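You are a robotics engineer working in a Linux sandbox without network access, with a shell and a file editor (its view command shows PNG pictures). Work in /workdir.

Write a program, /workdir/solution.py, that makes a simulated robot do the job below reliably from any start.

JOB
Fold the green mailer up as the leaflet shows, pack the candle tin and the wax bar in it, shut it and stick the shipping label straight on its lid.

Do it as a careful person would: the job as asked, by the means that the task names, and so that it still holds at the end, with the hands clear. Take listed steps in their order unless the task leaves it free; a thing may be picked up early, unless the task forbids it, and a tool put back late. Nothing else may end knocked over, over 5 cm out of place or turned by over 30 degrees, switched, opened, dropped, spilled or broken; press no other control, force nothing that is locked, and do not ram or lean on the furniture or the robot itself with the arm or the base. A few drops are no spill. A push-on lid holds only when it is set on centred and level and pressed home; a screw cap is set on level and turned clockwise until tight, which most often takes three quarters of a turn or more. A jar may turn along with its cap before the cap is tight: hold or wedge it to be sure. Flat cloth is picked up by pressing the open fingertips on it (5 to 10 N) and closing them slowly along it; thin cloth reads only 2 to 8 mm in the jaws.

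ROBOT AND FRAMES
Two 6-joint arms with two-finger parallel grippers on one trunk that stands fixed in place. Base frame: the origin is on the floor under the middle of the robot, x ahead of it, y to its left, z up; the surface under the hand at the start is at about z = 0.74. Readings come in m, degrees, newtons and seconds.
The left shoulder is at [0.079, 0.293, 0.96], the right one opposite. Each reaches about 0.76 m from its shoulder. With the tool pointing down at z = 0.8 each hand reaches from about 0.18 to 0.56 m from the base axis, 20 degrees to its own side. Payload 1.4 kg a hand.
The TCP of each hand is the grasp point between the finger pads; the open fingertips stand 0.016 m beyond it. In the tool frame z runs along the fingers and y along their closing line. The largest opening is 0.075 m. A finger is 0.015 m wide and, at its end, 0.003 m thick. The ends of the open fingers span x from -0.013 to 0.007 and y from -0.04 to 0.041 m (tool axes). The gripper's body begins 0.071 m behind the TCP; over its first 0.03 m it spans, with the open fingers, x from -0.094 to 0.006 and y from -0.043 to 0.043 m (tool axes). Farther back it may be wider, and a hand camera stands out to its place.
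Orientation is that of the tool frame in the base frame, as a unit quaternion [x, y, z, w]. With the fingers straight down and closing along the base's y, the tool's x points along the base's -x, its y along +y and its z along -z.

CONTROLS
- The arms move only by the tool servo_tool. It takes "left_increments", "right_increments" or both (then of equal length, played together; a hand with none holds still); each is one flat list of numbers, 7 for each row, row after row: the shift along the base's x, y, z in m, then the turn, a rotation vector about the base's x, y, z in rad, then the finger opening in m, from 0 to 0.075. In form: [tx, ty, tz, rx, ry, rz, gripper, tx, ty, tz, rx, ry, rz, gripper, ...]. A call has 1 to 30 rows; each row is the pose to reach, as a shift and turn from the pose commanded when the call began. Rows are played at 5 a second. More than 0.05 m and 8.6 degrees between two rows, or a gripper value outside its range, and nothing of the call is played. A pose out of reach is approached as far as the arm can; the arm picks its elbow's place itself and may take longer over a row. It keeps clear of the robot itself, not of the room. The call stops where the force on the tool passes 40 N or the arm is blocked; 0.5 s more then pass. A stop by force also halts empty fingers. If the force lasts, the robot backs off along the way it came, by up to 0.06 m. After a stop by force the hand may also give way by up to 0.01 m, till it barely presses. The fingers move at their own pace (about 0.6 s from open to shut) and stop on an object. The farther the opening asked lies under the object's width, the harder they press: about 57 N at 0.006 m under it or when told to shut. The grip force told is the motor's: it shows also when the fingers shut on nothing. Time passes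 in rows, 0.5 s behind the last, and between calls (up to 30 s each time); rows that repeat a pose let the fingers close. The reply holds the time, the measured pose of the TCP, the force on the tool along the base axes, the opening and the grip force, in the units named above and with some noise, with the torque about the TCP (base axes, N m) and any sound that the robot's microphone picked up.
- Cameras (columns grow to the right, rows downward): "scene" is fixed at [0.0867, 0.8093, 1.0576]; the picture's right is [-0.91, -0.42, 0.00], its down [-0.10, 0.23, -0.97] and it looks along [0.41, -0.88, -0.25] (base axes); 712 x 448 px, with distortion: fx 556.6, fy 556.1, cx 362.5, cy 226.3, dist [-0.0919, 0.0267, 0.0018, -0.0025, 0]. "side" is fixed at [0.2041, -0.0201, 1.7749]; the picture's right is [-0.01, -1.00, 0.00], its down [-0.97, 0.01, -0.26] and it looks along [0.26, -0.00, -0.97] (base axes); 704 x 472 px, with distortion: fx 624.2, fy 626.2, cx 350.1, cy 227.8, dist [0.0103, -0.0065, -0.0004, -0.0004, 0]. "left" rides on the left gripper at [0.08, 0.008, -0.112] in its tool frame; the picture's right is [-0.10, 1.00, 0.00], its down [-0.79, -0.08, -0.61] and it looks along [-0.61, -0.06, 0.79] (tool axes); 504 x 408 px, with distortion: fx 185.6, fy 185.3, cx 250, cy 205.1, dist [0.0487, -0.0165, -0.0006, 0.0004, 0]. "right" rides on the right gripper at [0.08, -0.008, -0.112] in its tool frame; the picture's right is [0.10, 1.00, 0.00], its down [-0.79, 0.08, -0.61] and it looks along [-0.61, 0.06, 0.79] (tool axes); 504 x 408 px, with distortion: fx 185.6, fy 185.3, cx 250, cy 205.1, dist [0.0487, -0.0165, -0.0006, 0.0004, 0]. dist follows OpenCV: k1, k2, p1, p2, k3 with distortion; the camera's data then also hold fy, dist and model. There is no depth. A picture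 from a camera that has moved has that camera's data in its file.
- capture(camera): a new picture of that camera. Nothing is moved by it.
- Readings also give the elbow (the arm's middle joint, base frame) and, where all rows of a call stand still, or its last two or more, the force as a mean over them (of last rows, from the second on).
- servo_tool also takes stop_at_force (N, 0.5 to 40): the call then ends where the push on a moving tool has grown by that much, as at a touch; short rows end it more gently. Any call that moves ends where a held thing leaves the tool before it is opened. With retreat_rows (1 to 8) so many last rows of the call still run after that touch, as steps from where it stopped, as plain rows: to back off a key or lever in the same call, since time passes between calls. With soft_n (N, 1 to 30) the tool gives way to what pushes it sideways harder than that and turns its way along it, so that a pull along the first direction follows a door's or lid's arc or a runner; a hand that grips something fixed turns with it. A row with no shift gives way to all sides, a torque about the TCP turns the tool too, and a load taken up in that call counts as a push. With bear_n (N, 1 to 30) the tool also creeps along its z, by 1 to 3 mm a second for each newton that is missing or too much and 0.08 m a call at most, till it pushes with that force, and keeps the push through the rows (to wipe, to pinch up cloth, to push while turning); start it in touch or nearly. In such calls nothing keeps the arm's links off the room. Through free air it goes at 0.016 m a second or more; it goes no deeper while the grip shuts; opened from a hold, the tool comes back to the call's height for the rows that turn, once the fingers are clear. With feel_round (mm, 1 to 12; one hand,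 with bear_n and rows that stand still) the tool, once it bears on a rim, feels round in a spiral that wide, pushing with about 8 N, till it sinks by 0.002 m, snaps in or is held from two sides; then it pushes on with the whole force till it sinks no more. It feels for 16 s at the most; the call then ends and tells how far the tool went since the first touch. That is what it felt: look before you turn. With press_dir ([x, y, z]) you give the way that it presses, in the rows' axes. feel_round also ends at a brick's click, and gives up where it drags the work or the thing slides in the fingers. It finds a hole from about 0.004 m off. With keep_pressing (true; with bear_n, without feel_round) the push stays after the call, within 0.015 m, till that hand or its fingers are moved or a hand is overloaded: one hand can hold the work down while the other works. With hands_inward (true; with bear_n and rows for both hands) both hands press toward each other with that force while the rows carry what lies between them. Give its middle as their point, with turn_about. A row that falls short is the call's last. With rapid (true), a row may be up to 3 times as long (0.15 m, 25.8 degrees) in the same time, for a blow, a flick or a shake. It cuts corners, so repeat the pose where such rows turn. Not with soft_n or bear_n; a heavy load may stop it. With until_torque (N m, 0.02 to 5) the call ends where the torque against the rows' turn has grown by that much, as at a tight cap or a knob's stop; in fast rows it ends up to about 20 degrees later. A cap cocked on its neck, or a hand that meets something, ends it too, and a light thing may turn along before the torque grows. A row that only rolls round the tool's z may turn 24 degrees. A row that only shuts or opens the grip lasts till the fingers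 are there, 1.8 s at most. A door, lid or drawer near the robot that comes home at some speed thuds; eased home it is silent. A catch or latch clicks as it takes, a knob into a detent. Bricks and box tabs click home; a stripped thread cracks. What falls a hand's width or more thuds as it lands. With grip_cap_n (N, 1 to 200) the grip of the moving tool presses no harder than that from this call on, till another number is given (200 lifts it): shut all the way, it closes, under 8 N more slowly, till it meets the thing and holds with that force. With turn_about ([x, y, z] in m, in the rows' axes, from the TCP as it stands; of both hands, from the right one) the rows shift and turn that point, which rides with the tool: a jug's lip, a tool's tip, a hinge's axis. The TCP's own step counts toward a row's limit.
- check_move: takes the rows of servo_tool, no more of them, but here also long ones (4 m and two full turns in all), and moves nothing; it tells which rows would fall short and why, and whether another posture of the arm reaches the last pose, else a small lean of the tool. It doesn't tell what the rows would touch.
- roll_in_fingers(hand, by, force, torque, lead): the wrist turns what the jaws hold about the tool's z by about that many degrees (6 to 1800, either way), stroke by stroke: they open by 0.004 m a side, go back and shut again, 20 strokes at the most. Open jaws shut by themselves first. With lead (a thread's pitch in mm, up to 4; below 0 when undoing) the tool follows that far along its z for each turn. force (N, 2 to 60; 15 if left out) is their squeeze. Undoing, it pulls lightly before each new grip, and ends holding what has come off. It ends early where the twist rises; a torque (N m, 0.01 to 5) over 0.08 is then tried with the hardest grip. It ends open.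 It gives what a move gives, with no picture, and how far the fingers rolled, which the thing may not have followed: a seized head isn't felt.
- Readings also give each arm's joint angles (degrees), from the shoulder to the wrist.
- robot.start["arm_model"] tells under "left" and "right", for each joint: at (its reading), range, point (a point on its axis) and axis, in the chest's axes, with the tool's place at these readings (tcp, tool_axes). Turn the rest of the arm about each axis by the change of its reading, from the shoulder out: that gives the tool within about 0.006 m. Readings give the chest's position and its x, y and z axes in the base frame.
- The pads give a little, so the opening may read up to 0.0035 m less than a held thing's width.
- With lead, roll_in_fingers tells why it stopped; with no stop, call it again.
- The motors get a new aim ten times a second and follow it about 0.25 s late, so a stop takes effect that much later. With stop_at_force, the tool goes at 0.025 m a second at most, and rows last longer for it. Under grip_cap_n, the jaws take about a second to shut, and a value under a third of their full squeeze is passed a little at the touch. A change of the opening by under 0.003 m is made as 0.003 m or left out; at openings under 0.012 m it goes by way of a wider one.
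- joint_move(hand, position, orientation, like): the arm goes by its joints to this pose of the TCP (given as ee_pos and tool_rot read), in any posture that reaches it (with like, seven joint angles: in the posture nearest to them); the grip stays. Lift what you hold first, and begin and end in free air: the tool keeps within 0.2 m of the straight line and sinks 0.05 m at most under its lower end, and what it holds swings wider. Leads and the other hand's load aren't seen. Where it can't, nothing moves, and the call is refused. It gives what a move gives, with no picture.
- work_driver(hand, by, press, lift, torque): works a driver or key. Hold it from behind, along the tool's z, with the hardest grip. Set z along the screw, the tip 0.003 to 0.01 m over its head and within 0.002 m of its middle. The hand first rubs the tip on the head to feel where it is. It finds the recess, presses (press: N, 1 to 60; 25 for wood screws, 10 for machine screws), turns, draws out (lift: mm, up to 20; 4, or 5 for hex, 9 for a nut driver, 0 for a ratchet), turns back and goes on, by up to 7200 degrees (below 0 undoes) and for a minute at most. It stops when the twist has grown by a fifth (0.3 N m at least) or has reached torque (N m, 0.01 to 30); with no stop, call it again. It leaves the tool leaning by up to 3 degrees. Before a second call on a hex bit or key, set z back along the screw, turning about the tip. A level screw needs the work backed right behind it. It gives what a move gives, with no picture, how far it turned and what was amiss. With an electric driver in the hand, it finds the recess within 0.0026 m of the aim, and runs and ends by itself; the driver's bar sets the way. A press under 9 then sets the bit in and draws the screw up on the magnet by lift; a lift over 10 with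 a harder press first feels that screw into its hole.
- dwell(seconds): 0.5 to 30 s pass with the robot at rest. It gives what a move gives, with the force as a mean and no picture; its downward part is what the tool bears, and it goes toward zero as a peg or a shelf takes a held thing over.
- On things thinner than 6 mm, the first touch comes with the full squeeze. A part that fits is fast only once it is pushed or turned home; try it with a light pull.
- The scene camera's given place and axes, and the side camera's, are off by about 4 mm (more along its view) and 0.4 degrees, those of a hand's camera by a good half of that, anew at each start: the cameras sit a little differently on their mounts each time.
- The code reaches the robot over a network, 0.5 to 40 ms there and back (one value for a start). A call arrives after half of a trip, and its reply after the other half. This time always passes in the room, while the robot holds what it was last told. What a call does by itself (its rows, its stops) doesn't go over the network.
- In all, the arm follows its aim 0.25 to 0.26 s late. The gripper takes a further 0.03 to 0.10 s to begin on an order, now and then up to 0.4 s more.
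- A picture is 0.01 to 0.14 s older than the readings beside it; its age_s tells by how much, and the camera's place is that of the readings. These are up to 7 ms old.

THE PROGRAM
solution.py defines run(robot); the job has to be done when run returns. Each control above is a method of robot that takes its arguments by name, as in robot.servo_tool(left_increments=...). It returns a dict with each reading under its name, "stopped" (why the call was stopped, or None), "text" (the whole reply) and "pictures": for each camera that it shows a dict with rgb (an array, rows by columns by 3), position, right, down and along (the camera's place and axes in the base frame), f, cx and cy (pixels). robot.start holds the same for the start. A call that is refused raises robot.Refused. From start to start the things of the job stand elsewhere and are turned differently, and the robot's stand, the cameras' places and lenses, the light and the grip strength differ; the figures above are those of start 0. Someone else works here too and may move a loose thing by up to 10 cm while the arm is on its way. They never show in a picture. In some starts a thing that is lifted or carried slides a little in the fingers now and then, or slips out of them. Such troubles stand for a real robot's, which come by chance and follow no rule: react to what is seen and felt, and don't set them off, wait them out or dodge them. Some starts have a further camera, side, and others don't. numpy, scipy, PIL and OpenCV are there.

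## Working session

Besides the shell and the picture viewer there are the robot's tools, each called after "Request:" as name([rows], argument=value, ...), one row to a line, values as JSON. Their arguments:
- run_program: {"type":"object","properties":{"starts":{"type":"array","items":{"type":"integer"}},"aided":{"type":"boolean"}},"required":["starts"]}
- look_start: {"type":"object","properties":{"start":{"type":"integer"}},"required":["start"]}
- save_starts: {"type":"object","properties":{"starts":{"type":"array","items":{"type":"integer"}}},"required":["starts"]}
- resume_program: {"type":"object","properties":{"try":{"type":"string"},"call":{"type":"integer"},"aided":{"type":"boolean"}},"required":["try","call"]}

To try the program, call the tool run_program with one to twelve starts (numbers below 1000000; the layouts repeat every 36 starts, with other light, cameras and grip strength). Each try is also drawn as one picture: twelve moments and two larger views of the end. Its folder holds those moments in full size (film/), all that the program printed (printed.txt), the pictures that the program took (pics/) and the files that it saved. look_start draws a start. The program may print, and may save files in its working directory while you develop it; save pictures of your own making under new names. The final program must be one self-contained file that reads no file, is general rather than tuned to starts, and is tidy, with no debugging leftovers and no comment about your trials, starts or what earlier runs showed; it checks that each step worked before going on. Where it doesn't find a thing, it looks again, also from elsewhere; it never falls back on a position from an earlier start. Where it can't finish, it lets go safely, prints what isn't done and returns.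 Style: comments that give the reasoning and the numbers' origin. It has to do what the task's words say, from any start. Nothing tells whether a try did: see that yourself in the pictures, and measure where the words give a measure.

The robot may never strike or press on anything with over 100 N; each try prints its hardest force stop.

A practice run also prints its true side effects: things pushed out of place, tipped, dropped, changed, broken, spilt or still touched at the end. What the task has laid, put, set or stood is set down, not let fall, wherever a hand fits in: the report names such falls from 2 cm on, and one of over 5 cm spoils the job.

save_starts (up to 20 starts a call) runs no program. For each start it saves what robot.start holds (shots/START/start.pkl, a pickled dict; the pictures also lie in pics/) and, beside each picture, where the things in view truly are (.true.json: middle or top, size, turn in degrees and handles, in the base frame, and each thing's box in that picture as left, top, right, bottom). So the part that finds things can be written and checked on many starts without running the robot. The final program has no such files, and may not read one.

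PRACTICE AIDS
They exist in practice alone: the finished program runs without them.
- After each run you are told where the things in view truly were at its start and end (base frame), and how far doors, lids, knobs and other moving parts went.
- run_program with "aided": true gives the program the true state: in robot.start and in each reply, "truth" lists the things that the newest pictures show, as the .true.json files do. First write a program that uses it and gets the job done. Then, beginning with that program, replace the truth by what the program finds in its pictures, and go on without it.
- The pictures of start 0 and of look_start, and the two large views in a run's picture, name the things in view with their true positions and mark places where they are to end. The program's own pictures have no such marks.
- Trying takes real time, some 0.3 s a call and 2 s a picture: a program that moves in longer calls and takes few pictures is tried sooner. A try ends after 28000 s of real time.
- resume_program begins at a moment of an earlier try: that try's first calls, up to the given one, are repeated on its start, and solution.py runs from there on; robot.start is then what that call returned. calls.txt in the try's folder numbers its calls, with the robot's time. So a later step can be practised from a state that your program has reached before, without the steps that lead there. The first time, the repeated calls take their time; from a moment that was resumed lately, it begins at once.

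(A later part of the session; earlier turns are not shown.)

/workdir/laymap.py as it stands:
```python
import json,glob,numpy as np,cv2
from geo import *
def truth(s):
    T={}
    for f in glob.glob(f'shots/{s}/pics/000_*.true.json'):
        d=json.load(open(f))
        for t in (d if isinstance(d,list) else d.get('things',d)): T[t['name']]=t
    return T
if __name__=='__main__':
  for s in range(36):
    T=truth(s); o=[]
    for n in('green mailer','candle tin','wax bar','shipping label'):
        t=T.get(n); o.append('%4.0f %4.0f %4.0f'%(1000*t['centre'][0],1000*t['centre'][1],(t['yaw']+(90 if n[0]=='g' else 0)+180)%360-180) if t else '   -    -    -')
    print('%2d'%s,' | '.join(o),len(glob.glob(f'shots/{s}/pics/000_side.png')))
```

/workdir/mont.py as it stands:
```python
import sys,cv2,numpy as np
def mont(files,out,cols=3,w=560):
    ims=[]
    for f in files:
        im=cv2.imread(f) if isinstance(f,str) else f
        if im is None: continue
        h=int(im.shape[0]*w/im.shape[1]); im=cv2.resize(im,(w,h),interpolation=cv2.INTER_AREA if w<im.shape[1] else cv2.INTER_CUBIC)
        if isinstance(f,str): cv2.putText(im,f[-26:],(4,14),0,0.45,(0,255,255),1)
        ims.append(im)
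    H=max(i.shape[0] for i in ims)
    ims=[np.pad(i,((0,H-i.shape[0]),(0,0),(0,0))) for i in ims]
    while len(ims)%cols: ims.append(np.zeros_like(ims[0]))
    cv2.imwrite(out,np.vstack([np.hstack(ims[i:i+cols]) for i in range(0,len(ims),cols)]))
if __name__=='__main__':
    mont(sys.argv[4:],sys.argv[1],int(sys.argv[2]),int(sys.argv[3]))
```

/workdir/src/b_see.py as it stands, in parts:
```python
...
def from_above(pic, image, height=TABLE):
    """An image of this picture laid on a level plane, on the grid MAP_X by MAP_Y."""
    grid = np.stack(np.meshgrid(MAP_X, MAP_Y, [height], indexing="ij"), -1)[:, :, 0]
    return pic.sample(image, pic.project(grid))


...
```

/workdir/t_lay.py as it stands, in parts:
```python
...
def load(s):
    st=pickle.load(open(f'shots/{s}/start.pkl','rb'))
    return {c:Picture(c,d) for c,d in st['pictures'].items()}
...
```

```bash
cd /workdir; cat > t_wood.py <<'E'
import sys
from t_lay import *
from mont import mont
ims=[]
for s in map(int,sys.argv[2:]):
    P=load(s)
    for c in sys.argv[1].split(','):
        p=P[c]; sm=np.log(cv2.GaussianBlur(p.rgb.astype(np.float32),(0,0),0.8)+6)
        a=np.stack([sm[...,0]-sm[...,2],2*sm[...,1]-sm[...,0]-sm[...,2],sm.mean(-1)],-1)
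        m=np.stack([from_above(p,a[...,k]) for k in range(3)],-1)
        sel=(MAP_X[:,None]>350)&(MAP_X[:,None]<600)&(abs(MAP_Y)<400)&(m[...,0]>0.3)&(m[...,2]>4)&(m[...,1]<0.4)
        med=np.median(m[sel],0); print(s,c,np.round(med*100),np.round(100*np.percentile(m[sel]-med,[2,98],axis=0).T.ravel()))
        d=(m-med)[::-1,::-1][20:235,25:335]
        im=np.clip(128+np.stack([d[...,0]*350]*3,-1),0,255).astype(np.uint8); cv2.putText(im,'%d %s'%(s,c),(3,14),0,0.5,(0,0,255),1); ims.append(im)
mont(ims,'v/a.png',4,400)
E
python3 t_wood.py side,scene,left,right 1 22 8; python3 - <<'E'
import pickle,numpy as np
for s in range(0,36,3):
    st=pickle.load(open(f'/workdir/shots/{s}/start.pkl','rb')); print(s,*[(np.round(np.array(st[h+'_ee_pos'])*1000).astype(int),np.round(st[h+'_tool_rot'],2)) for h in('left','right')],np.round(st['pictures']['side']['position'],2),np.round(st['pictures']['scene']['position'],2))
E
```

```text
1 side [ 37.  11. 517.] [ -7.  24.  -5.  11. -93.  23.]
1 scene [ 43.  15. 489.] [-12.  13.  -7.   9. -40.  12.]
1 left [ 48.  15. 494.] [-15.  10.  -8.   8. -48.  13.]
1 right [ 50.  12. 497.] [-14.   8.  -6.  13. -28.  16.]
22 side [ 51.  15. 501.] [-17.  15.  -8.  10. -40.  18.]
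22 scene [ 44.  15. 488.] [-13.  21.  -8.  10. -61.  12.]
22 left [ 50.  14. 491.] [-15.  16.  -7.  14. -58.  13.]
22 right [ 47.  13. 507.] [-14.  12.  -7.  14. -45.  13.]
8 side [ 47.  15. 506.] [-14.   8.  -7.   7. -24.  17.]
8 scene [ 44.   8. 488.] [-10.  15.  -5.   9. -27.  10.]
8 left [ 50.  12. 493.] [-14.  13.  -4.  14. -38.  13.]
8 right [ 56.  10. 508.] [ -18.   13.   -5.   14. -100.   16.]
0 (array([352, 183, 956]), array([0., 1., 0., 0.])) (array([322, -94, 956]), array([-0.,  1.,  0.,  0.])) [ 0.2  -0.02  1.77] [0.09 0.81 1.06]
3 (array([269, 579, 956]), array([-0.,  1.,  0.,  0.])) (array([ 270,  -37, 1001]), array([-0.,  1.,  0., -0.])) [0.21 0.25 1.83] [ 0.1  -0.72  1.09]
6 (array([267, 453, 955]), array([-0.01,  1.  ,  0.  , -0.  ])) (array([ 289, -167, 1027]), array([-0.,  1.,  0.,  0.])) [0.12 0.36 2.14] [ 0.08 -0.8   1.26]
9 (array([307, 130, 956]), array([ 0.  ,  1.  , -0.01,  0.  ])) (array([ 315, -111,  985]), array([-0.,  1.,  0.,  0.])) [ 0.37 -0.13  1.79] [ 0.01 -0.67  1.12]
12 (array([344, 321, 956]), array([0.01, 1.  , 0.  , 0.  ])) (array([270, -35, 956]), array([-0.01,  1.  ,  0.  ,  0.  ])) [0.26 0.09 1.77] [-0.22  0.98  1.26]
15 (array([335, 211, 956]), array([ 0.,  1., -0.,  0.])) (array([268, -61, 975]), array([-0.,  1., -0.,  0.])) [0.09 0.03 1.79] [ 0.02 -0.83  1.22]
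18 (array([314, 116, 956]), array([ 0.,  1., -0.,  0.])) (array([ 311, -121,  956]), array([-0.  ,  1.  ,  0.01,  0.  ])) [ 0.39 -0.27  1.75] [ 0.13 -0.79  1.08]
21 (array([338, 208, 955]), array([0., 1., 0., 0.])) (array([321, -95, 956]), array([-0.,  1.,  0.,  0.])) [ 0.24 -0.25  2.04] [ 0.3  -0.72  1.1 ]
24 (array([199, 620, 955]), array([-0.,  1.,  0.,  0.])) (array([274,  -4, 956]), array([-0.,  1.,  0.,  0.])) [0.04 0.03 1.77] [ 0.17 -0.69  1.17]
27 (array([ 332,  267, 1015]), array([0., 1., 0., 0.])) (array([272, -36, 956]), array([-0.,  1.,  0.,  0.])) [ 0.3  -0.01  1.78] [0.48 0.98 1.14]
30 (array([332, 369, 955]), array([ 0.,  1., -0.,  0.])) (array([273,  -9, 956]), array([-0.,  1.,  0., -0.])) [ 0.22 -0.11  1.76] [ 0.26 -0.7   1.21]
33 (array([251, 594, 956]), array([-0.,  1.,  0., -0.])) (array([274, -16, 956]), array([-0.,  1.,  0.,  0.])) [-0.02  0.29  2.12] [ 0.14 -0.72  1.17]
```

View /workdir/v/a.png

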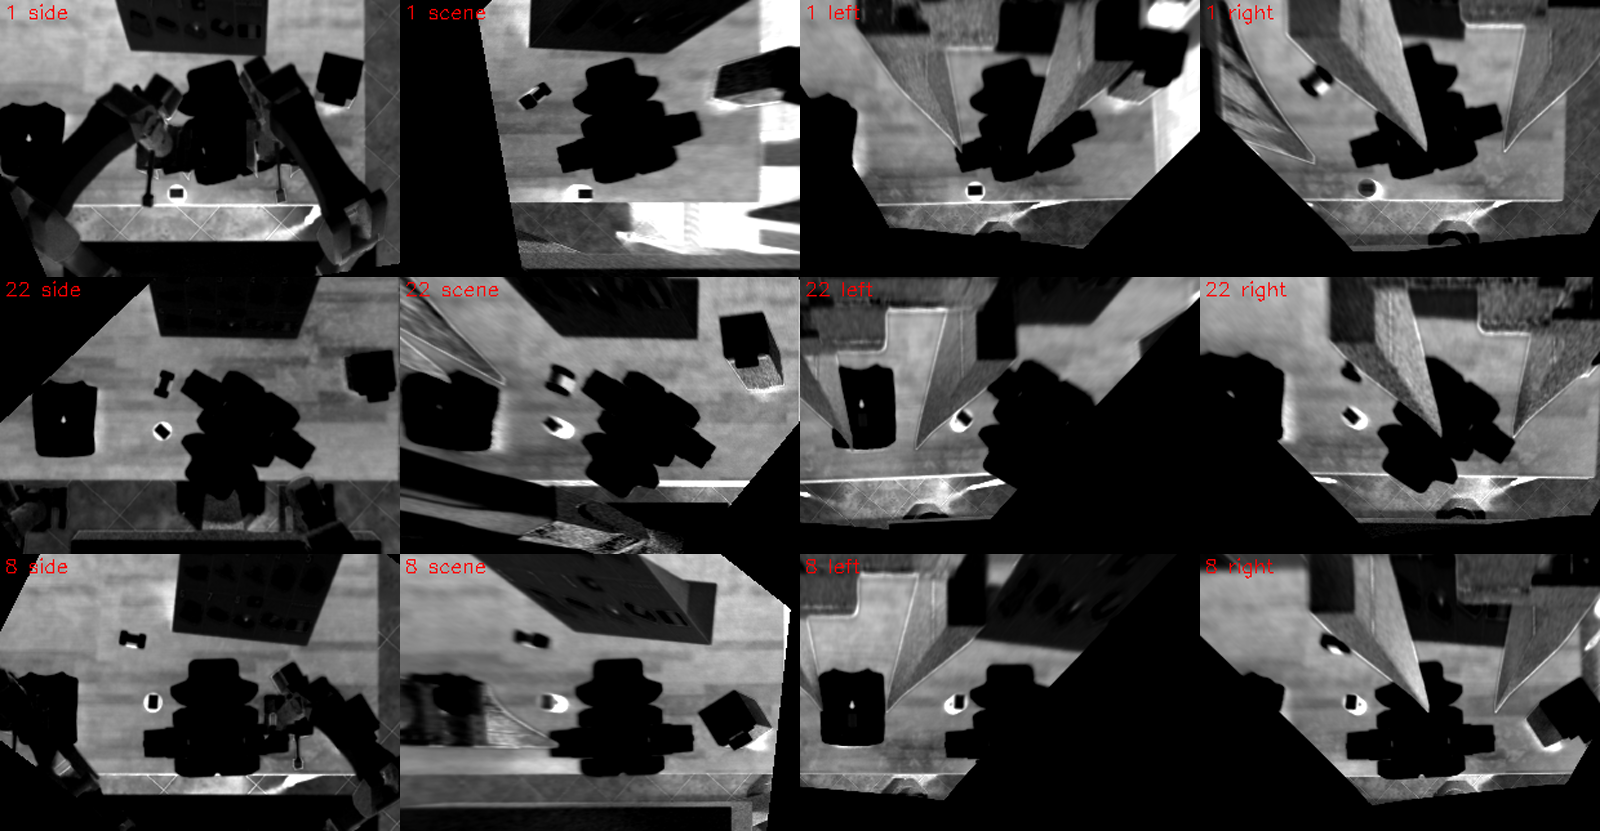

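```bash
cd /workdir && ls && wc -l src/*.py lab.py && cat src/a_model.py src/b_see.py
```

```text
__pycache__
armfit.py
armfit2.py
cfit.py
cfit0.py
crops.py
dev.py
dry.py
exp_a.py
exp_b.py
exp_c.py
geo.py
ident.py
kin.py
kin0.py
lab.py
last.sh
lay.py
laymap.py
mont.py
pics
pnp0.py
replay.py
resid.py
runs
shots
show.sh
solution.py
spheres.pkl
src
start0
summ.py
t_fric.py
t_lab.py
t_lay.py
t_range.py
t_see.py
t_stiff.py
t_top.py
t_wood.py
tips.py
v
  181 src/a_model.py
  274 src/b_see.py
  176 src/c_move.py
  481 src/d_job.py
  121 lab.py
 1233 total
"""Fold the green mailer, pack it, shut it and label it.

Lengths are in mm and angles in degrees, except at the robot's interface.  The box frame has
its origin under the middle of the floor panel, u towards the lid, v to the left, z up.
"""
import re
from collections import namedtuple

import cv2
import numpy as np
from scipy.ndimage import map_coordinates
from scipy.spatial.transform import Rotation

L, R = "left", "right"
SIGN = {L: 1, R: -1}
OTHER = {L: R, R: L}
X, Y, Z = np.eye(3)
TABLE = 740.0


class Trouble(Exception):
    """A step did not work and could not be put right."""


def vec(*a):
    return np.array(a, float)


def unit(a):
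    return a / (np.linalg.norm(a, axis=-1, keepdims=True) + 1e-12)


def sin(a):
    return np.sin(np.radians(a))


def cos(a):
    return np.cos(np.radians(a))


def rot(v):
    """Matrix of a rotation vector in degrees."""
    return cv2.Rodrigues(np.radians(v))[0]


def rotvec(m):
    return np.degrees(Rotation.from_matrix(m).as_rotvec())


# ------------------------------------------------------------------------------ the blank

def blank_panels():
    """(name, parent, point on the crease, direction away from it, outline) of each panel.

    The outlines were measured in rectified hand-camera pictures of the flat blank.
    """
    def whole(half):
        return half + [(u, -v) for u, v in half[::-1]]

    panels = [
        ("floor", None, (0, 0), (1, 0), whole([(46.5, 93), (-46.5, 93)])),
        ("front", "floor", (-46.5, 0), (-1, 0),
         whole([(-46.5, 90), (-109.5, 90), (-109.5, 11), (-101, 7), (-98.5, 0.1)])),
        ("back", "floor", (46.5, 0), (1, 0), whole([(109.5, 90), (46.5, 90)])),
        ("lid", "back", (109.5, 0), (1, 0), whole([(199, 82.5), (109.5, 82.5)])),
        ("tuck", "lid", (199, 0), (1, 0),
         whole([(255, 57), (253.5, 64.7), (249, 71), (242.7, 75.5), (235, 77), (199, 77)])),
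    ]
    ear = [(106, 90), (106, 108), (91, 132), (52, 132), (50, 128), (50, 90)]
    wing = [(191, 82.5), (173, 136), (148, 136), (136, 127), (125, 115), (116, 100), (111, 82.5)]
    for side, s in SIGN.items():
        for name, parent, v0, outline in (
                ("front ear", "front", 90, [(-u, v) for u, v in ear[::-1]]),
                ("back ear", "back", 90, ear),
                ("wing", "lid", 82.5, wing),
                ("outer", "floor", 93, [(48, 93), (48, 156), (-48, 156), (-48, 93)]),
                ("top", side + " outer", 156, [(44, 156), (44, 163), (-44, 163), (-44, 156)]),
                ("inner", side + " top", 163, [(44, 163), (41.5, 224), (-41.5, 224), (-44, 163)])):
            panels.append((f"{side} {name}", parent, (0, s * v0), (0, s),
                           [(u, s * v) for u, v in outline[::s]]))
    return panels


PANELS = blank_panels()
PANEL = {p[0]: k for k, p in enumerate(PANELS)}
HALF_CARD = 1.5
CHART_ZERO = 260


def blank_chart():
    """The flat blank as a picture of panel numbers, a pixel a mm, -1 where there is no card."""
    chart = np.full((2 * CHART_ZERO, 2 * CHART_ZERO), -1, np.int16)
    for k, panel in enumerate(PANELS):
        corners = np.round((np.array(panel[4])[:, ::-1] + CHART_ZERO) * 16).astype(np.int32)
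        cv2.fillPoly(chart, [corners], k, shift=4)
    return chart


def blank_rim(spacing=4.0):
    """Points along the panels' borders: panel number, place and outward direction."""
    rim = []
    for k, panel in enumerate(PANELS):
        corners = np.c_[panel[4], np.zeros(len(panel[4]))]
        for a, b in zip(corners, np.roll(corners, -1, 0)):
            n = int(np.linalg.norm(b - a) / spacing)
            rim += [(k, a + (b - a) * (i + 1) / (n + 1), np.cross(unit(b - a), Z))
                    for i in range(n if n > 1 else 0)]
    return [np.array(column) for column in zip(*rim)]


CHART = blank_chart()
RIM_PANEL, RIM, RIM_OUT = blank_rim()


def panel_poses(box, creases):
    """Rotation and shift that take each panel from the flat blank into the base frame."""
    turn = rot(box[5] * Z) @ rot(vec(box[3], box[4], 0))
    turns, shifts = [turn], [box[:3] + HALF_CARD * turn[:, 2]]
    for (_, parent, point, (du, dv), _), angle in zip(PANELS[1:], creases):
        k, point = PANEL[parent], vec(*point, 0)
        turns.append(turns[k] @ rot(angle * vec(dv, -du, 0)))
        shifts.append(shifts[k] + (turns[k] - turns[-1]) @ point)
    return np.array(turns), np.array(shifts)


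def meets_card(eye, rays, poses):
    """Which of these lines of sight meet the card."""
    hit = np.zeros(len(rays), bool)
    for k, (turn, shift) in enumerate(zip(*poses)):
        start, way = (eye - shift) @ turn, rays @ turn
        for face in (-HALF_CARD, HALF_CARD):
            far = (face - start[2]) / (way[:, 2] + 1e-12)
            uv = start[:2] + far[:, None] * way[:, :2] + CHART_ZERO + 0.5
            uv = np.clip(uv, 0, 2 * CHART_ZERO - 1).astype(int)
            hit |= (far > 0) & (CHART[uv[:, 0], uv[:, 1]] == k)
    return hit


# ------------------------------------------------------------------------------ the arms

TIP = vec(0, 0, 16)


def joint_axes(hand, place, turn):
    """Axes of the six joints and a point on each, with the tool at this pose.

    The link lengths are those of the robot's arm model; the elbow is always up.
    """
    shoulder = vec(60, 300 * SIGN[hand], 960)
    wrist = place + turn @ vec(-44, 0, -166.6)
    out = unit((wrist - shoulder) * vec(1, 1, 0))
    across = np.cross(Z, out)
    down = unit(turn[:, 2] - (turn[:, 2] @ across) * across)
    upper, lower = shoulder + 20 * out, wrist - 74 * down
    span = np.linalg.norm(lower - upper)
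    bend = np.arccos(np.clip((264 ** 2 + span ** 2 - 252.2 ** 2) / (2 * 264 * span), -1, 1))
    elbow = upper + 264 * rot(-np.degrees(bend) * across) @ unit(lower - upper)
    axes = [Z, across, across, across, np.cross(down, across), turn[:, 2]]
    return np.array(axes), np.array([shoulder, upper, elbow, lower, wrist, wrist])


def bent(axes, points, errors):
    """Rotation and shift of the hand when the joints are off by these errors."""
    turn, shift = np.eye(3), np.zeros(3)
    for axis, point, error in list(zip(axes, points, errors))[::-1]:
        step = rot(axis * error)
        turn, shift = step @ turn, step @ (shift - point) + point
    return turn, shift


def strain(axes, points, tip, force):
    """By how much the soft joints lag their command when the fingertips push with this force."""
    stiffness = vec(4, 3.5, 2.5, 0.35, 0.3, 0.16)  # N m a degree, from the readings under load
    return np.cross(axes, tip - points) @ force / 1000 / stiffness


def overshot(hand, place, turn, force):
    """The command that makes the fingertips push with this force at this pose."""
    axes, points = joint_axes(hand, place, turn)
    extra, shift = bent(axes, points, strain(axes, points, place + turn @ TIP, force))
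    return extra @ place + shift, extra @ turn


# ------------------------------------------------------------------------------ seeing

class Picture:
    """An undistorted picture with its camera, and which of its pixels are card or background."""

    def __init__(self, camera, data):
        self.camera = camera
        self.focal = vec(data["f"], data.get("fy", data["f"]))
        self.centre = vec(data["cx"], data["cy"])
        lens = np.vstack([np.c_[np.diag(self.focal), self.centre], Z])
        self.rgb = cv2.undistort(np.ascontiguousarray(data["rgb"]), lens,
                                 vec(*data.get("dist", [0] * 5)))
        axes = np.array([data["right"], data["down"], data["along"]], float).T
        self.read = Rotation.from_matrix(axes).as_matrix(), 1000 * vec(*data["position"])
        self.turn, self.eye = self.read
        smooth = cv2.GaussianBlur(self.rgb.astype(np.float32), (0, 0), 0.6)
        self.bright = smooth.mean(-1)
        # The card scores about +0.3 and the table -0.25; the black hands could hide either.
        self.green = (smooth[..., 1] - smooth[..., 0]) / (self.bright + 10)
        self.card = self.green > 0.13
        self.bare = (self.green < -0.15) | ((self.green < 0.02) & (self.bright > 90))
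        self.bare &= self.bright > 22

    def project(self, points, pose=None):
        turn, eye = pose or (self.turn, self.eye)
        local = (points - eye) @ turn
        return local[..., :2] / np.maximum(local[..., 2:], 1e-3) * self.focal + self.centre

    def rays(self, pixels):
        flat = (pixels - self.centre) / self.focal
        return np.concatenate([flat, np.ones_like(flat[..., :1])], -1) @ self.turn.T

    def on_plane(self, pixels, height):
        rays = self.rays(pixels)
        return self.eye + rays * (height - self.eye[2]) / rays[..., 2:]

    @staticmethod
    def sample(image, pixels):
        return map_coordinates(image.astype(np.float32), [pixels[..., 1], pixels[..., 0]], order=1)


class Belief:
    """Kalman filter over the arms' errors, the cameras' errors and the pose and creases of the box.

    The tool lies up to 12 mm and 6 degrees from where it is read.  Most of that is a constant
    offset of each joint and a shift of the whole arm, which nearly cancel at the fingertips in the
    rest posture; the rest ("play") changes with the posture.  All are learnt by fitting the
    outline of the card, which is known to a fraction of a mm, in every picture.
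    """
    OFFSET = vec(0.8, 0.8, 1.2, 2.5, 2.5, 2.5)
    PLAY = vec(0.15, 0.2, 0.25, 0.5, 0.5, 0.5)
    MOUNT = vec(1.2, 1.2, 3, 0.2, 0.2, 0.2)
    GIVE = 0.2  # the gears give by this share of the motors' lag, which no reading shows
    STAND = vec(4, 4, 7, 0.35, 0.35, 0.35)

    def __init__(self, rest):
        spreads = {"box": vec(8, 8, 0.3, 0.2, 0.2, 3), "creases": np.full(len(PANELS) - 1, 0.3),
                   "scene": self.STAND, "side": self.STAND}
        for hand in SIGN:
            spreads.update({hand: self.MOUNT, hand + " offset": self.OFFSET, hand + " play": self.PLAY,
                            hand + " shift": vec(5, 5, 5)})
        ends = np.cumsum([len(s) for s in spreads.values()])
        self.at = {name: np.arange(end - len(s), end) for (name, s), end in zip(spreads.items(), ends)}
        self.at.update(zip(list(PANEL)[1:], self.at["creases"]))
        self.at.update(zip(("x", "y", "z", "roll", "pitch", "yaw"), self.at["box"]))
        self.x = np.zeros(ends[-1])
        self.cov = np.diag(np.concatenate(list(spreads.values())) ** 2)
        for hand, (place, turn) in rest.items():
            axes, points = joint_axes(hand, place, turn)
            tie = np.eye(len(self.x))
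            tie[np.ix_(self.at[hand + " shift"], self.at[hand + " offset"])] = (
                np.radians(np.cross(axes, points - place)).T)
            self.cov = tie @ self.cov @ tie.T
        self.x[self.at["z"]] = TABLE
        self.posture = {hand: np.zeros((6, 3)) for hand in SIGN}

    def __getitem__(self, name):
        return self.x[self.at[name]]

    def spread(self, name):
        return np.sqrt(np.diag(self.cov))[self.at[name]]

    def expect(self, name, value, spread):
        """Forget what was known of these values; this is what they should be now."""
        at = self.at[name]
        self.x[at] = value
        self.cov[at, :] = self.cov[:, at] = 0
        self.cov[at, at] = np.square(spread)

    def loosen(self, name, spread):
        self.cov[self.at[name], self.at[name]] += np.square(spread)

    def kept(self, hand, axes):
        """Share of the play last seen that still holds in another posture."""
        return 0.9 * np.exp(-np.sum((axes - self.posture[hand]) ** 2))

    def true_pose(self, hand, place, turn, load):
        axes, points = joint_axes(hand, place, turn)
        errors = self[hand + " offset"] + self.kept(hand, axes) * self[hand + " play"]
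        errors -= self.GIVE * strain(axes, points, place + turn @ TIP, load)
        extra, shift = bent(axes, points, errors)
        return extra @ place + shift + self[hand + " shift"], extra @ turn

    def read_pose(self, hand, place, turn, load):
        """What the arm has to read for its tool to be truly at this pose."""
        aim, aim_turn = place, turn
        for _ in range(3):
            got, got_turn = self.true_pose(hand, aim, aim_turn, load)
            aim_turn = turn @ got_turn.T @ aim_turn
            aim = aim + place - got
        return aim, aim_turn

    def poses(self, x=None):
        x = self.x if x is None else x
        return panel_poses(x[self.at["box"]], x[self.at["creases"]])

    def camera_pose(self, pic, x):
        turn, eye = pic.read
        mount = x[self.at[pic.camera]]
        turn, eye = turn @ rot(mount[3:]), eye + turn @ mount[:3]
        if pic.camera in SIGN:
            errors = x[self.at[pic.camera + " offset"]] + x[self.at[pic.camera + " play"]]
            extra, shift = bent(*pic.joints, errors - self.GIVE * pic.strain)
            turn, eye = extra @ turn, extra @ eye + shift + x[self.at[pic.camera + " shift"]]
        return turn, eye

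    def take_in(self, pic, place=None, turn=None, load=None):
        """Give a new picture its camera's pose; a hand's picture comes with the tool's reading."""
        if pic.camera in SIGN:
            pic.joints = joint_axes(pic.camera, place, turn)
            pic.strain = strain(*pic.joints, place + turn @ TIP, load)
            kept, at = self.kept(pic.camera, pic.joints[0]), self.at[pic.camera + " play"]
            self.x[at] *= kept
            self.cov[at, :] *= kept
            self.cov[:, at] *= kept
            self.loosen(pic.camera + " play", self.PLAY * np.sqrt(1 - kept ** 2))
            self.posture[pic.camera] = pic.joints[0]
        pic.turn, pic.eye = self.camera_pose(pic, self.x)

    def outline(self, pic):
        """Border points that should stand against the background, with their outward normals."""
        turns, shifts = poses = self.poses()
        turns, shifts = turns[RIM_PANEL], shifts[RIM_PANEL]
        points = np.einsum("nij,nj->ni", turns, RIM) + shifts
        out, up = np.einsum("nij,nj->ni", turns, RIM_OUT), turns[:, :, 2]
        pixels = pic.project(points)
        along = unit(pic.project(points + np.cross(up, out)) - pixels + 1e-9)
        normals = along[:, ::-1] * vec(1, -1)
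        normals *= np.sign(np.sum((pic.project(points + out) - pixels) * normals, 1))[:, None]
        # The cut edges are brown like the table, so the green ends with the face that is seen.
        face = np.sign(np.sum((pic.eye - points) * up, 1))[:, None]
        pixels = pic.project(points + face * up * HALF_CARD)
        good = np.all((pixels > 4) & (pixels < vec(*pic.card.shape[::-1]) - 5), 1)
        good &= np.abs(np.sum(unit(pic.eye - points) * up, 1)) > 0.15
        good &= (face[:, 0] > 0) | (points[:, 2] > self["z"] + 6)  # a wall's foot is lost in shadow
        cut = np.sum((pic.project(points - face * up * HALF_CARD) - pixels) * normals, 1).clip(0)
        for beyond in (1.5, 4):
            rays = pic.rays(pixels + (cut[:, None] + beyond) * normals)
            good[good] = ~meets_card(pic.eye, rays[good], poses)
        return RIM_PANEL[good], (RIM + face * Z * HALF_CARD)[good], normals[good]

    def slopes(self, pic, panels, points, normals):
        """Pixels of these points, and how far they move along their normals with each value."""
        def pixels(x, poses=None, pose=None):
            turns, shifts = poses or self.poses(x)
            world = np.einsum("nij,nj->ni", turns[panels], points) + shifts[panels]
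            return pic.project(world, pose or self.camera_pose(pic, x))

        now, poses = pixels(self.x), self.poses()
        slopes = np.zeros((len(points), len(self.x)))
        for name, at in self.at.items():
            if np.ndim(at) and (name in ("box", "creases") or name.split()[0] == pic.camera):
                for i in at:
                    x = self.x.copy()
                    x[i] += 0.05
                    moved = pixels(x, poses if name.split()[0] == pic.camera else None)
                    slopes[:, i] = np.sum((moved - now) * normals, 1) / 0.05
        return now, slopes

    @staticmethod
    def edges(pic, pixels, normals, reach):
        """Distance along each normal to the nearest step from card to background, or nan."""
        steps = np.arange(-reach.max() - 2, reach.max() + 2.1, 0.5)
        line = pixels[:, None] + steps[:, None] * normals[:, None]
        green, bare = pic.sample(pic.green, line), pic.sample(pic.bare, line) > 0.9
        windows = np.lib.stride_tricks.sliding_window_view(green, 9, axis=1)
        drop = windows[..., 0] - windows[..., -1]
        good = (windows[..., 0] > 0.13) & bare[:, 8:] & (np.abs(steps[4:-4]) <= reach[:, None])
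        score = np.where(good, drop * (1 - 0.3 * np.abs(steps[4:-4]) / reach[:, None]), 0)
        best, rows = score.argmax(1), np.arange(len(pixels))
        window = windows[rows, best]
        share = np.clip((window - window[:, -1:]) / (drop[rows, best, None] + 1e-9), 0, 1)
        return np.where(score.max(1) > 0.12, steps[best] + 0.5 * share.sum(1) - 0.25, np.nan)

    def fit(self, pics):
        """Fit everything to the card's outline in these pictures, coarse to fine.

        Returns the number of outline points that were found where the result has them.
        """
        prior, weight = self.x.copy(), np.linalg.inv(self.cov)
        total, gaps = weight, np.zeros(0)
        for reach in (26, 18, 12, 8, 5, 3, 3):
            rows, gaps = [np.zeros((0, len(prior)))], [[]]
            for pic in pics:
                panels, points, normals = self.outline(pic)
                if len(points):
                    pixels, slopes = self.slopes(pic, panels, points, normals)
                    likely = 3 + 3 * np.sqrt(np.sum(slopes @ self.cov * slopes, 1))
                    found = self.edges(pic, pixels, normals, np.minimum(likely, reach))
                    rows.append(slopes[np.isfinite(found)])
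                    gaps.append(found[np.isfinite(found)])
            rows, gaps, step = np.vstack(rows), np.concatenate(gaps), np.zeros(len(prior))
            for _ in range(4):
                # Neighbours share their errors, so each point counts as good to 1.5 px only.
                trust = 1 / 1.5 ** 2 / (1 + ((gaps - rows @ step) / (reach / 4)) ** 2)
                total = weight + rows.T * trust @ rows
                step = np.linalg.solve(total, rows.T * trust @ gaps + weight @ (prior - self.x))
            self.x += step
            for pic in pics:
                pic.turn, pic.eye = self.camera_pose(pic, self.x)
        self.cov = np.linalg.inv(total)
        return int(np.sum(np.abs(gaps) < 1.5))

    def misfit(self, pics, x=None):
        """Area, in mm squared, where the pictures and this state of the box disagree."""
        poses, area = self.poses(x), 0
        for pic in pics:
            size = np.linalg.norm(self["box"][:3] - pic.eye) / pic.focal[0]
            stride = max(1, round(3.5 / size))
            card, bare = pic.card[::stride, ::stride], pic.bare[::stride, ::stride]
            rays = pic.rays(stride * np.argwhere(card | bare)[:, ::-1])
            near = np.linalg.norm(np.cross(unit(rays), self["box"][:3] - pic.eye), axis=1) < 270
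            wrong = meets_card(pic.eye, rays[near], poses) != card[card | bare][near]
            area += wrong.sum() * (stride * size) ** 2
        return area

    def choose(self, pics, names, options, spread):
        """Take the one of these values that explains the pictures best."""
        def misfit(option):
            x = self.x.copy()
            x[[self.at[name] for name in names]] = option
            return self.misfit(pics, x)

        best = min(options, key=misfit)
        for name, value in zip(names, np.atleast_1d(best)):
            self.expect(name, value, spread)


MAP_CELL = 4.0
MAP_X, MAP_Y = np.arange(-100, 1000, MAP_CELL), np.arange(-700, 800, MAP_CELL)


def from_above(pic, image, height=TABLE):
    """An image of this picture laid on a level plane, on the grid MAP_X by MAP_Y."""
    grid = np.stack(np.meshgrid(MAP_X, MAP_Y, [height], indexing="ij"), -1)[:, :, 0]
    return pic.sample(image, pic.project(grid))


def find_blank(pics):
    """(x, y, yaw) where the flat blank fits the pictures best, and the share of it that was seen."""
    votes = sum(from_above(pic, pic.card * 1.0 - pic.bare) for pic in pics).clip(-1, 1)
    shape = cv2.resize((CHART >= 0).astype(np.float32), None, fx=1 / MAP_CELL, fy=1 / MAP_CELL,
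                       interpolation=cv2.INTER_AREA)
    shape, middle = np.pad(shape, 8), len(shape) / 2 + 7.5
    best = (-1, None)
    for yaw in range(-180, 180, 3):
        turned = cv2.warpAffine(shape, cv2.getRotationMatrix2D((middle, middle), yaw, 1), shape.shape)
        score = cv2.matchTemplate(votes, turned, cv2.TM_CCORR) / shape.sum()
        i, j = np.unravel_index(score.argmax(), score.shape)
        place = vec(MAP_X[i], MAP_Y[j]) + middle * MAP_CELL
        best = max(best, (score[i, j], (*place, yaw)), key=lambda b: b[0])
    return best[1], best[0]
```

```bash
cd /workdir && cat src/c_move.py
```

```text
# ------------------------------------------------------------------------------ moving

# TCP, orientation, opening, and the force in N that the fingertips push with there.
Way = namedtuple("Way", "place turn gap load")
MOST_TRIM = vec(12, 12, 10, 4, 4, 4)


def tool(hand, side=0, ahead=0, twist=0):
    """Orientation of a hand that points down, its wrist leaning to its own side and back.

    With twist 0 the jaws close along v and the fingers' broad backs face the lid; with twist 90
    they close along u and the backs face the other hand.
    """
    s = SIGN[hand]
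    return rot(-ahead * Y) @ rot(-s * side * X) @ rot(-s * twist * Z) @ np.diag([-1.0, 1, -1])


class Frame:
    """A level frame on the table: where the box is, or where it is to be."""

    def __init__(self, x, y, yaw=0.0, lift=0.0):
        self.origin, self.yaw, self.turn = vec(x, y, TABLE + lift), yaw, rot(yaw * Z)
        self.u, self.v = self.turn[:, 0], self.turn[:, 1]

    def at(self, u, v, z=0):
        return self.origin + self.turn @ vec(u, v, z)

    def local(self, point):
        return (point - self.origin) @ self.turn

    def shifted(self, u=0, v=0, z=0):
        x, y, height = self.at(u, v, z)
        return Frame(x, y, self.yaw, height - TABLE)

    def pose(self, point, turn, gap, part=TIP, load=(0, 0, 0)):
        """Waypoint that has this part of the tool at this point."""
        return Way(self.at(*point) - self.turn @ turn @ part, self.turn @ turn, gap,
                   self.turn @ vec(*load))


class Rig:
    """The robot's controls, in true poses."""

    def __init__(self, robot):
        self.robot = robot
        self.read, self.force, self.width, self.holds = {}, {}, {}, {}
        self.clicks, self.trim = 0, {hand: np.zeros(6) for hand in SIGN}
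        self.note(robot.start)
        self.belief = Belief(self.read)
        self.aim = {hand: (*self.read[hand], self.width[hand]) for hand in SIGN}
        self.goal = {hand: Way(*self.aim[hand], np.zeros(3)) for hand in SIGN}
        self.fixed = [name for name in robot.start["pictures"] if name not in SIGN]

    def note(self, reply):
        self.reply = reply
        self.clicks += "click" in str(reply.get("heard"))
        for hand in SIGN:
            self.read[hand] = (1000 * vec(*reply[hand + "_ee_pos"]),
                               Rotation.from_quat(reply[hand + "_tool_rot"]).as_matrix())
            self.force[hand] = vec(*reply[hand + "_force"])
            self.width[hand] = 1000 * reply[hand + "_finger_gap"]

    def point(self, hand, part=TIP):
        """Where this part of the tool truly is."""
        place, turn = self.belief.true_pose(hand, *self.read[hand], self.goal[hand].load)
        return place + turn @ part

    def box(self):
        return Frame(self.belief["x"], self.belief["y"], self.belief["yaw"])

    def play(self, ways, step=30.0, **options):
        """Take the hands through these waypoints, as read, together; tells if they got through."""
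        rows, legs = {hand: [self.aim[hand]] for hand in ways}, []
        for leg, goals in enumerate(zip(*ways.values())):
            self.goal.update(zip(ways, goals))
            moves = {}
            for hand, goal in zip(ways, goals):
                place, turn = overshot(hand, goal.place, goal.turn, goal.load)
                last = rows[hand][-1]
                moves[hand] = place - last[0], rotvec(turn @ last[1].T), goal.gap - last[2]
            count = 1 + int(max(max(np.linalg.norm(shift) / step, np.linalg.norm(turn) / 7)
                                for shift, turn, _ in moves.values()))
            legs += [leg] * count
            for hand, (shift, turn, opening) in moves.items():
                place, first, gap = rows[hand][-1]
                rows[hand] += [(place + f * shift, rot(f * turn) @ first, gap + f * opening)
                               for f in np.arange(1, count + 1) / count]
        for done in range(0, len(legs), 30):
            stop = self.send({hand: rows[hand][1 + done:31 + done] for hand in ways}, options)
            if stop:
                row = re.search(r"row (\d+) \((\w+) hand\): the held thing left", stop)
                if not row or row[2] in self.holds:
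                    self.goal = {hand: Way(*self.aim[hand], np.zeros(3)) for hand in SIGN}
                    return False
                # Card that was only caught between the jaws has come free: go on.
                leg = legs[min(done + int(row[1]), len(legs)) - 1]
                return self.play({hand: ways.get(hand, [self.goal[hand]] * (legs[-1] + 1))[leg:]
                                  for hand in SIGN}, step, **options)
        return True

    def send(self, rows, options):
        """Play up to 30 (place, turn, opening) rows; tells why they were stopped, if they were."""
        increments = {}
        for hand in rows:
            place, turn, _ = self.aim[hand]
            increments[hand + "_increments"] = [
                float(x) for row in rows[hand]
                for x in (*(row[0] - place) / 1000, *np.radians(rotvec(row[1] @ turn.T)),
                          np.clip(row[2] / 1000, 0, 0.075))]
            self.aim[hand] = rows[hand][-1]
        self.note(self.robot.servo_tool(**increments, **options))
        if self.reply["stopped"]:  # both arms now take their measured pose for their command
            self.aim = {hand: (*self.read[hand], self.aim[hand][2]) for hand in SIGN}
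        return self.reply["stopped"]

    def as_read(self, hand, way):
        return Way(*self.belief.read_pose(hand, way.place, way.turn, way.load), way.gap, way.load)

    def move(self, ways, **options):
        """Take the hands through these true waypoints: {hand: [Way, ...]}."""
        self.trim.update({hand: np.zeros(6) for hand in ways})
        return self.play({hand: [self.as_read(hand, way) for way in ways[hand]] for hand in ways},
                         **options)

    def nudge(self, hand, shift=0.0, **changes):
        """Go on from the last waypoint by this shift, or with another gap or load."""
        goal = self.goal[hand]
        return self.play({hand: [goal._replace(place=goal.place + shift, **changes)]})

    def track(self, ways, gain=0.6, **options):
        """Like move, but each waypoint makes up for part of the lag at the one before.

        Friction and weight leave the tool up to 10 mm behind.  Only for light pushes.
        """
        for step in zip(*ways.values()):
            aims = {hand: self.as_read(hand, way) for hand, way in zip(ways, step)}
            if not self.play({hand: [aim._replace(place=aim.place + self.trim[hand][:3],
                                                  turn=rot(self.trim[hand][3:]) @ aim.turn)]
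                              for hand, aim in aims.items()}, **options):
                return False
            for hand, aim in aims.items():
                lag = np.r_[aim.place - self.read[hand][0], rotvec(aim.turn @ self.read[hand][1].T)]
                self.trim[hand] = (self.trim[hand] + gain * lag).clip(-MOST_TRIM, MOST_TRIM)
            tline(*aims)  #dbg
        return True

    def settle(self, goals, rounds=2):
        """Go to these poses in free air, and make up for the lag."""
        self.trim.update({hand: np.zeros(6) for hand in goals})
        self.track({hand: [way] * (1 + rounds) for hand, way in goals.items()}, 0.8)

    def press(self, hand, force, step=1.5, most=21):
        """Lower a hand in small steps till it touches, then press down with this force."""
        for _ in range(int(most / step)):
            self.nudge(hand, -step * Z)
            if self.force[hand][2] > 6.5:  # going down through free air reads 2 to 4 N
                place, turn = self.read[hand]
                return self.play({hand: [Way(place, turn, self.goal[hand].gap, -force * Z)]})
        return False

    def picture(self, camera):
        pic = Picture(camera, self.robot.capture(camera=camera)["pictures"][camera])
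        if camera in SIGN:
            self.belief.take_in(pic, *self.read[camera], self.goal[camera].load)
        else:
            self.belief.take_in(pic)
        return pic

    def look(self, *cameras, slid=0.0):
        """Fit the box in new pictures; it may have slid by so many mm since the last ones."""
        self.belief.loosen("box", vec(slid, slid, 0, 0, 0, slid / 3))
        pics = [self.picture(camera) for camera in cameras]
        self.belief.fit(pics)
        return pics
```

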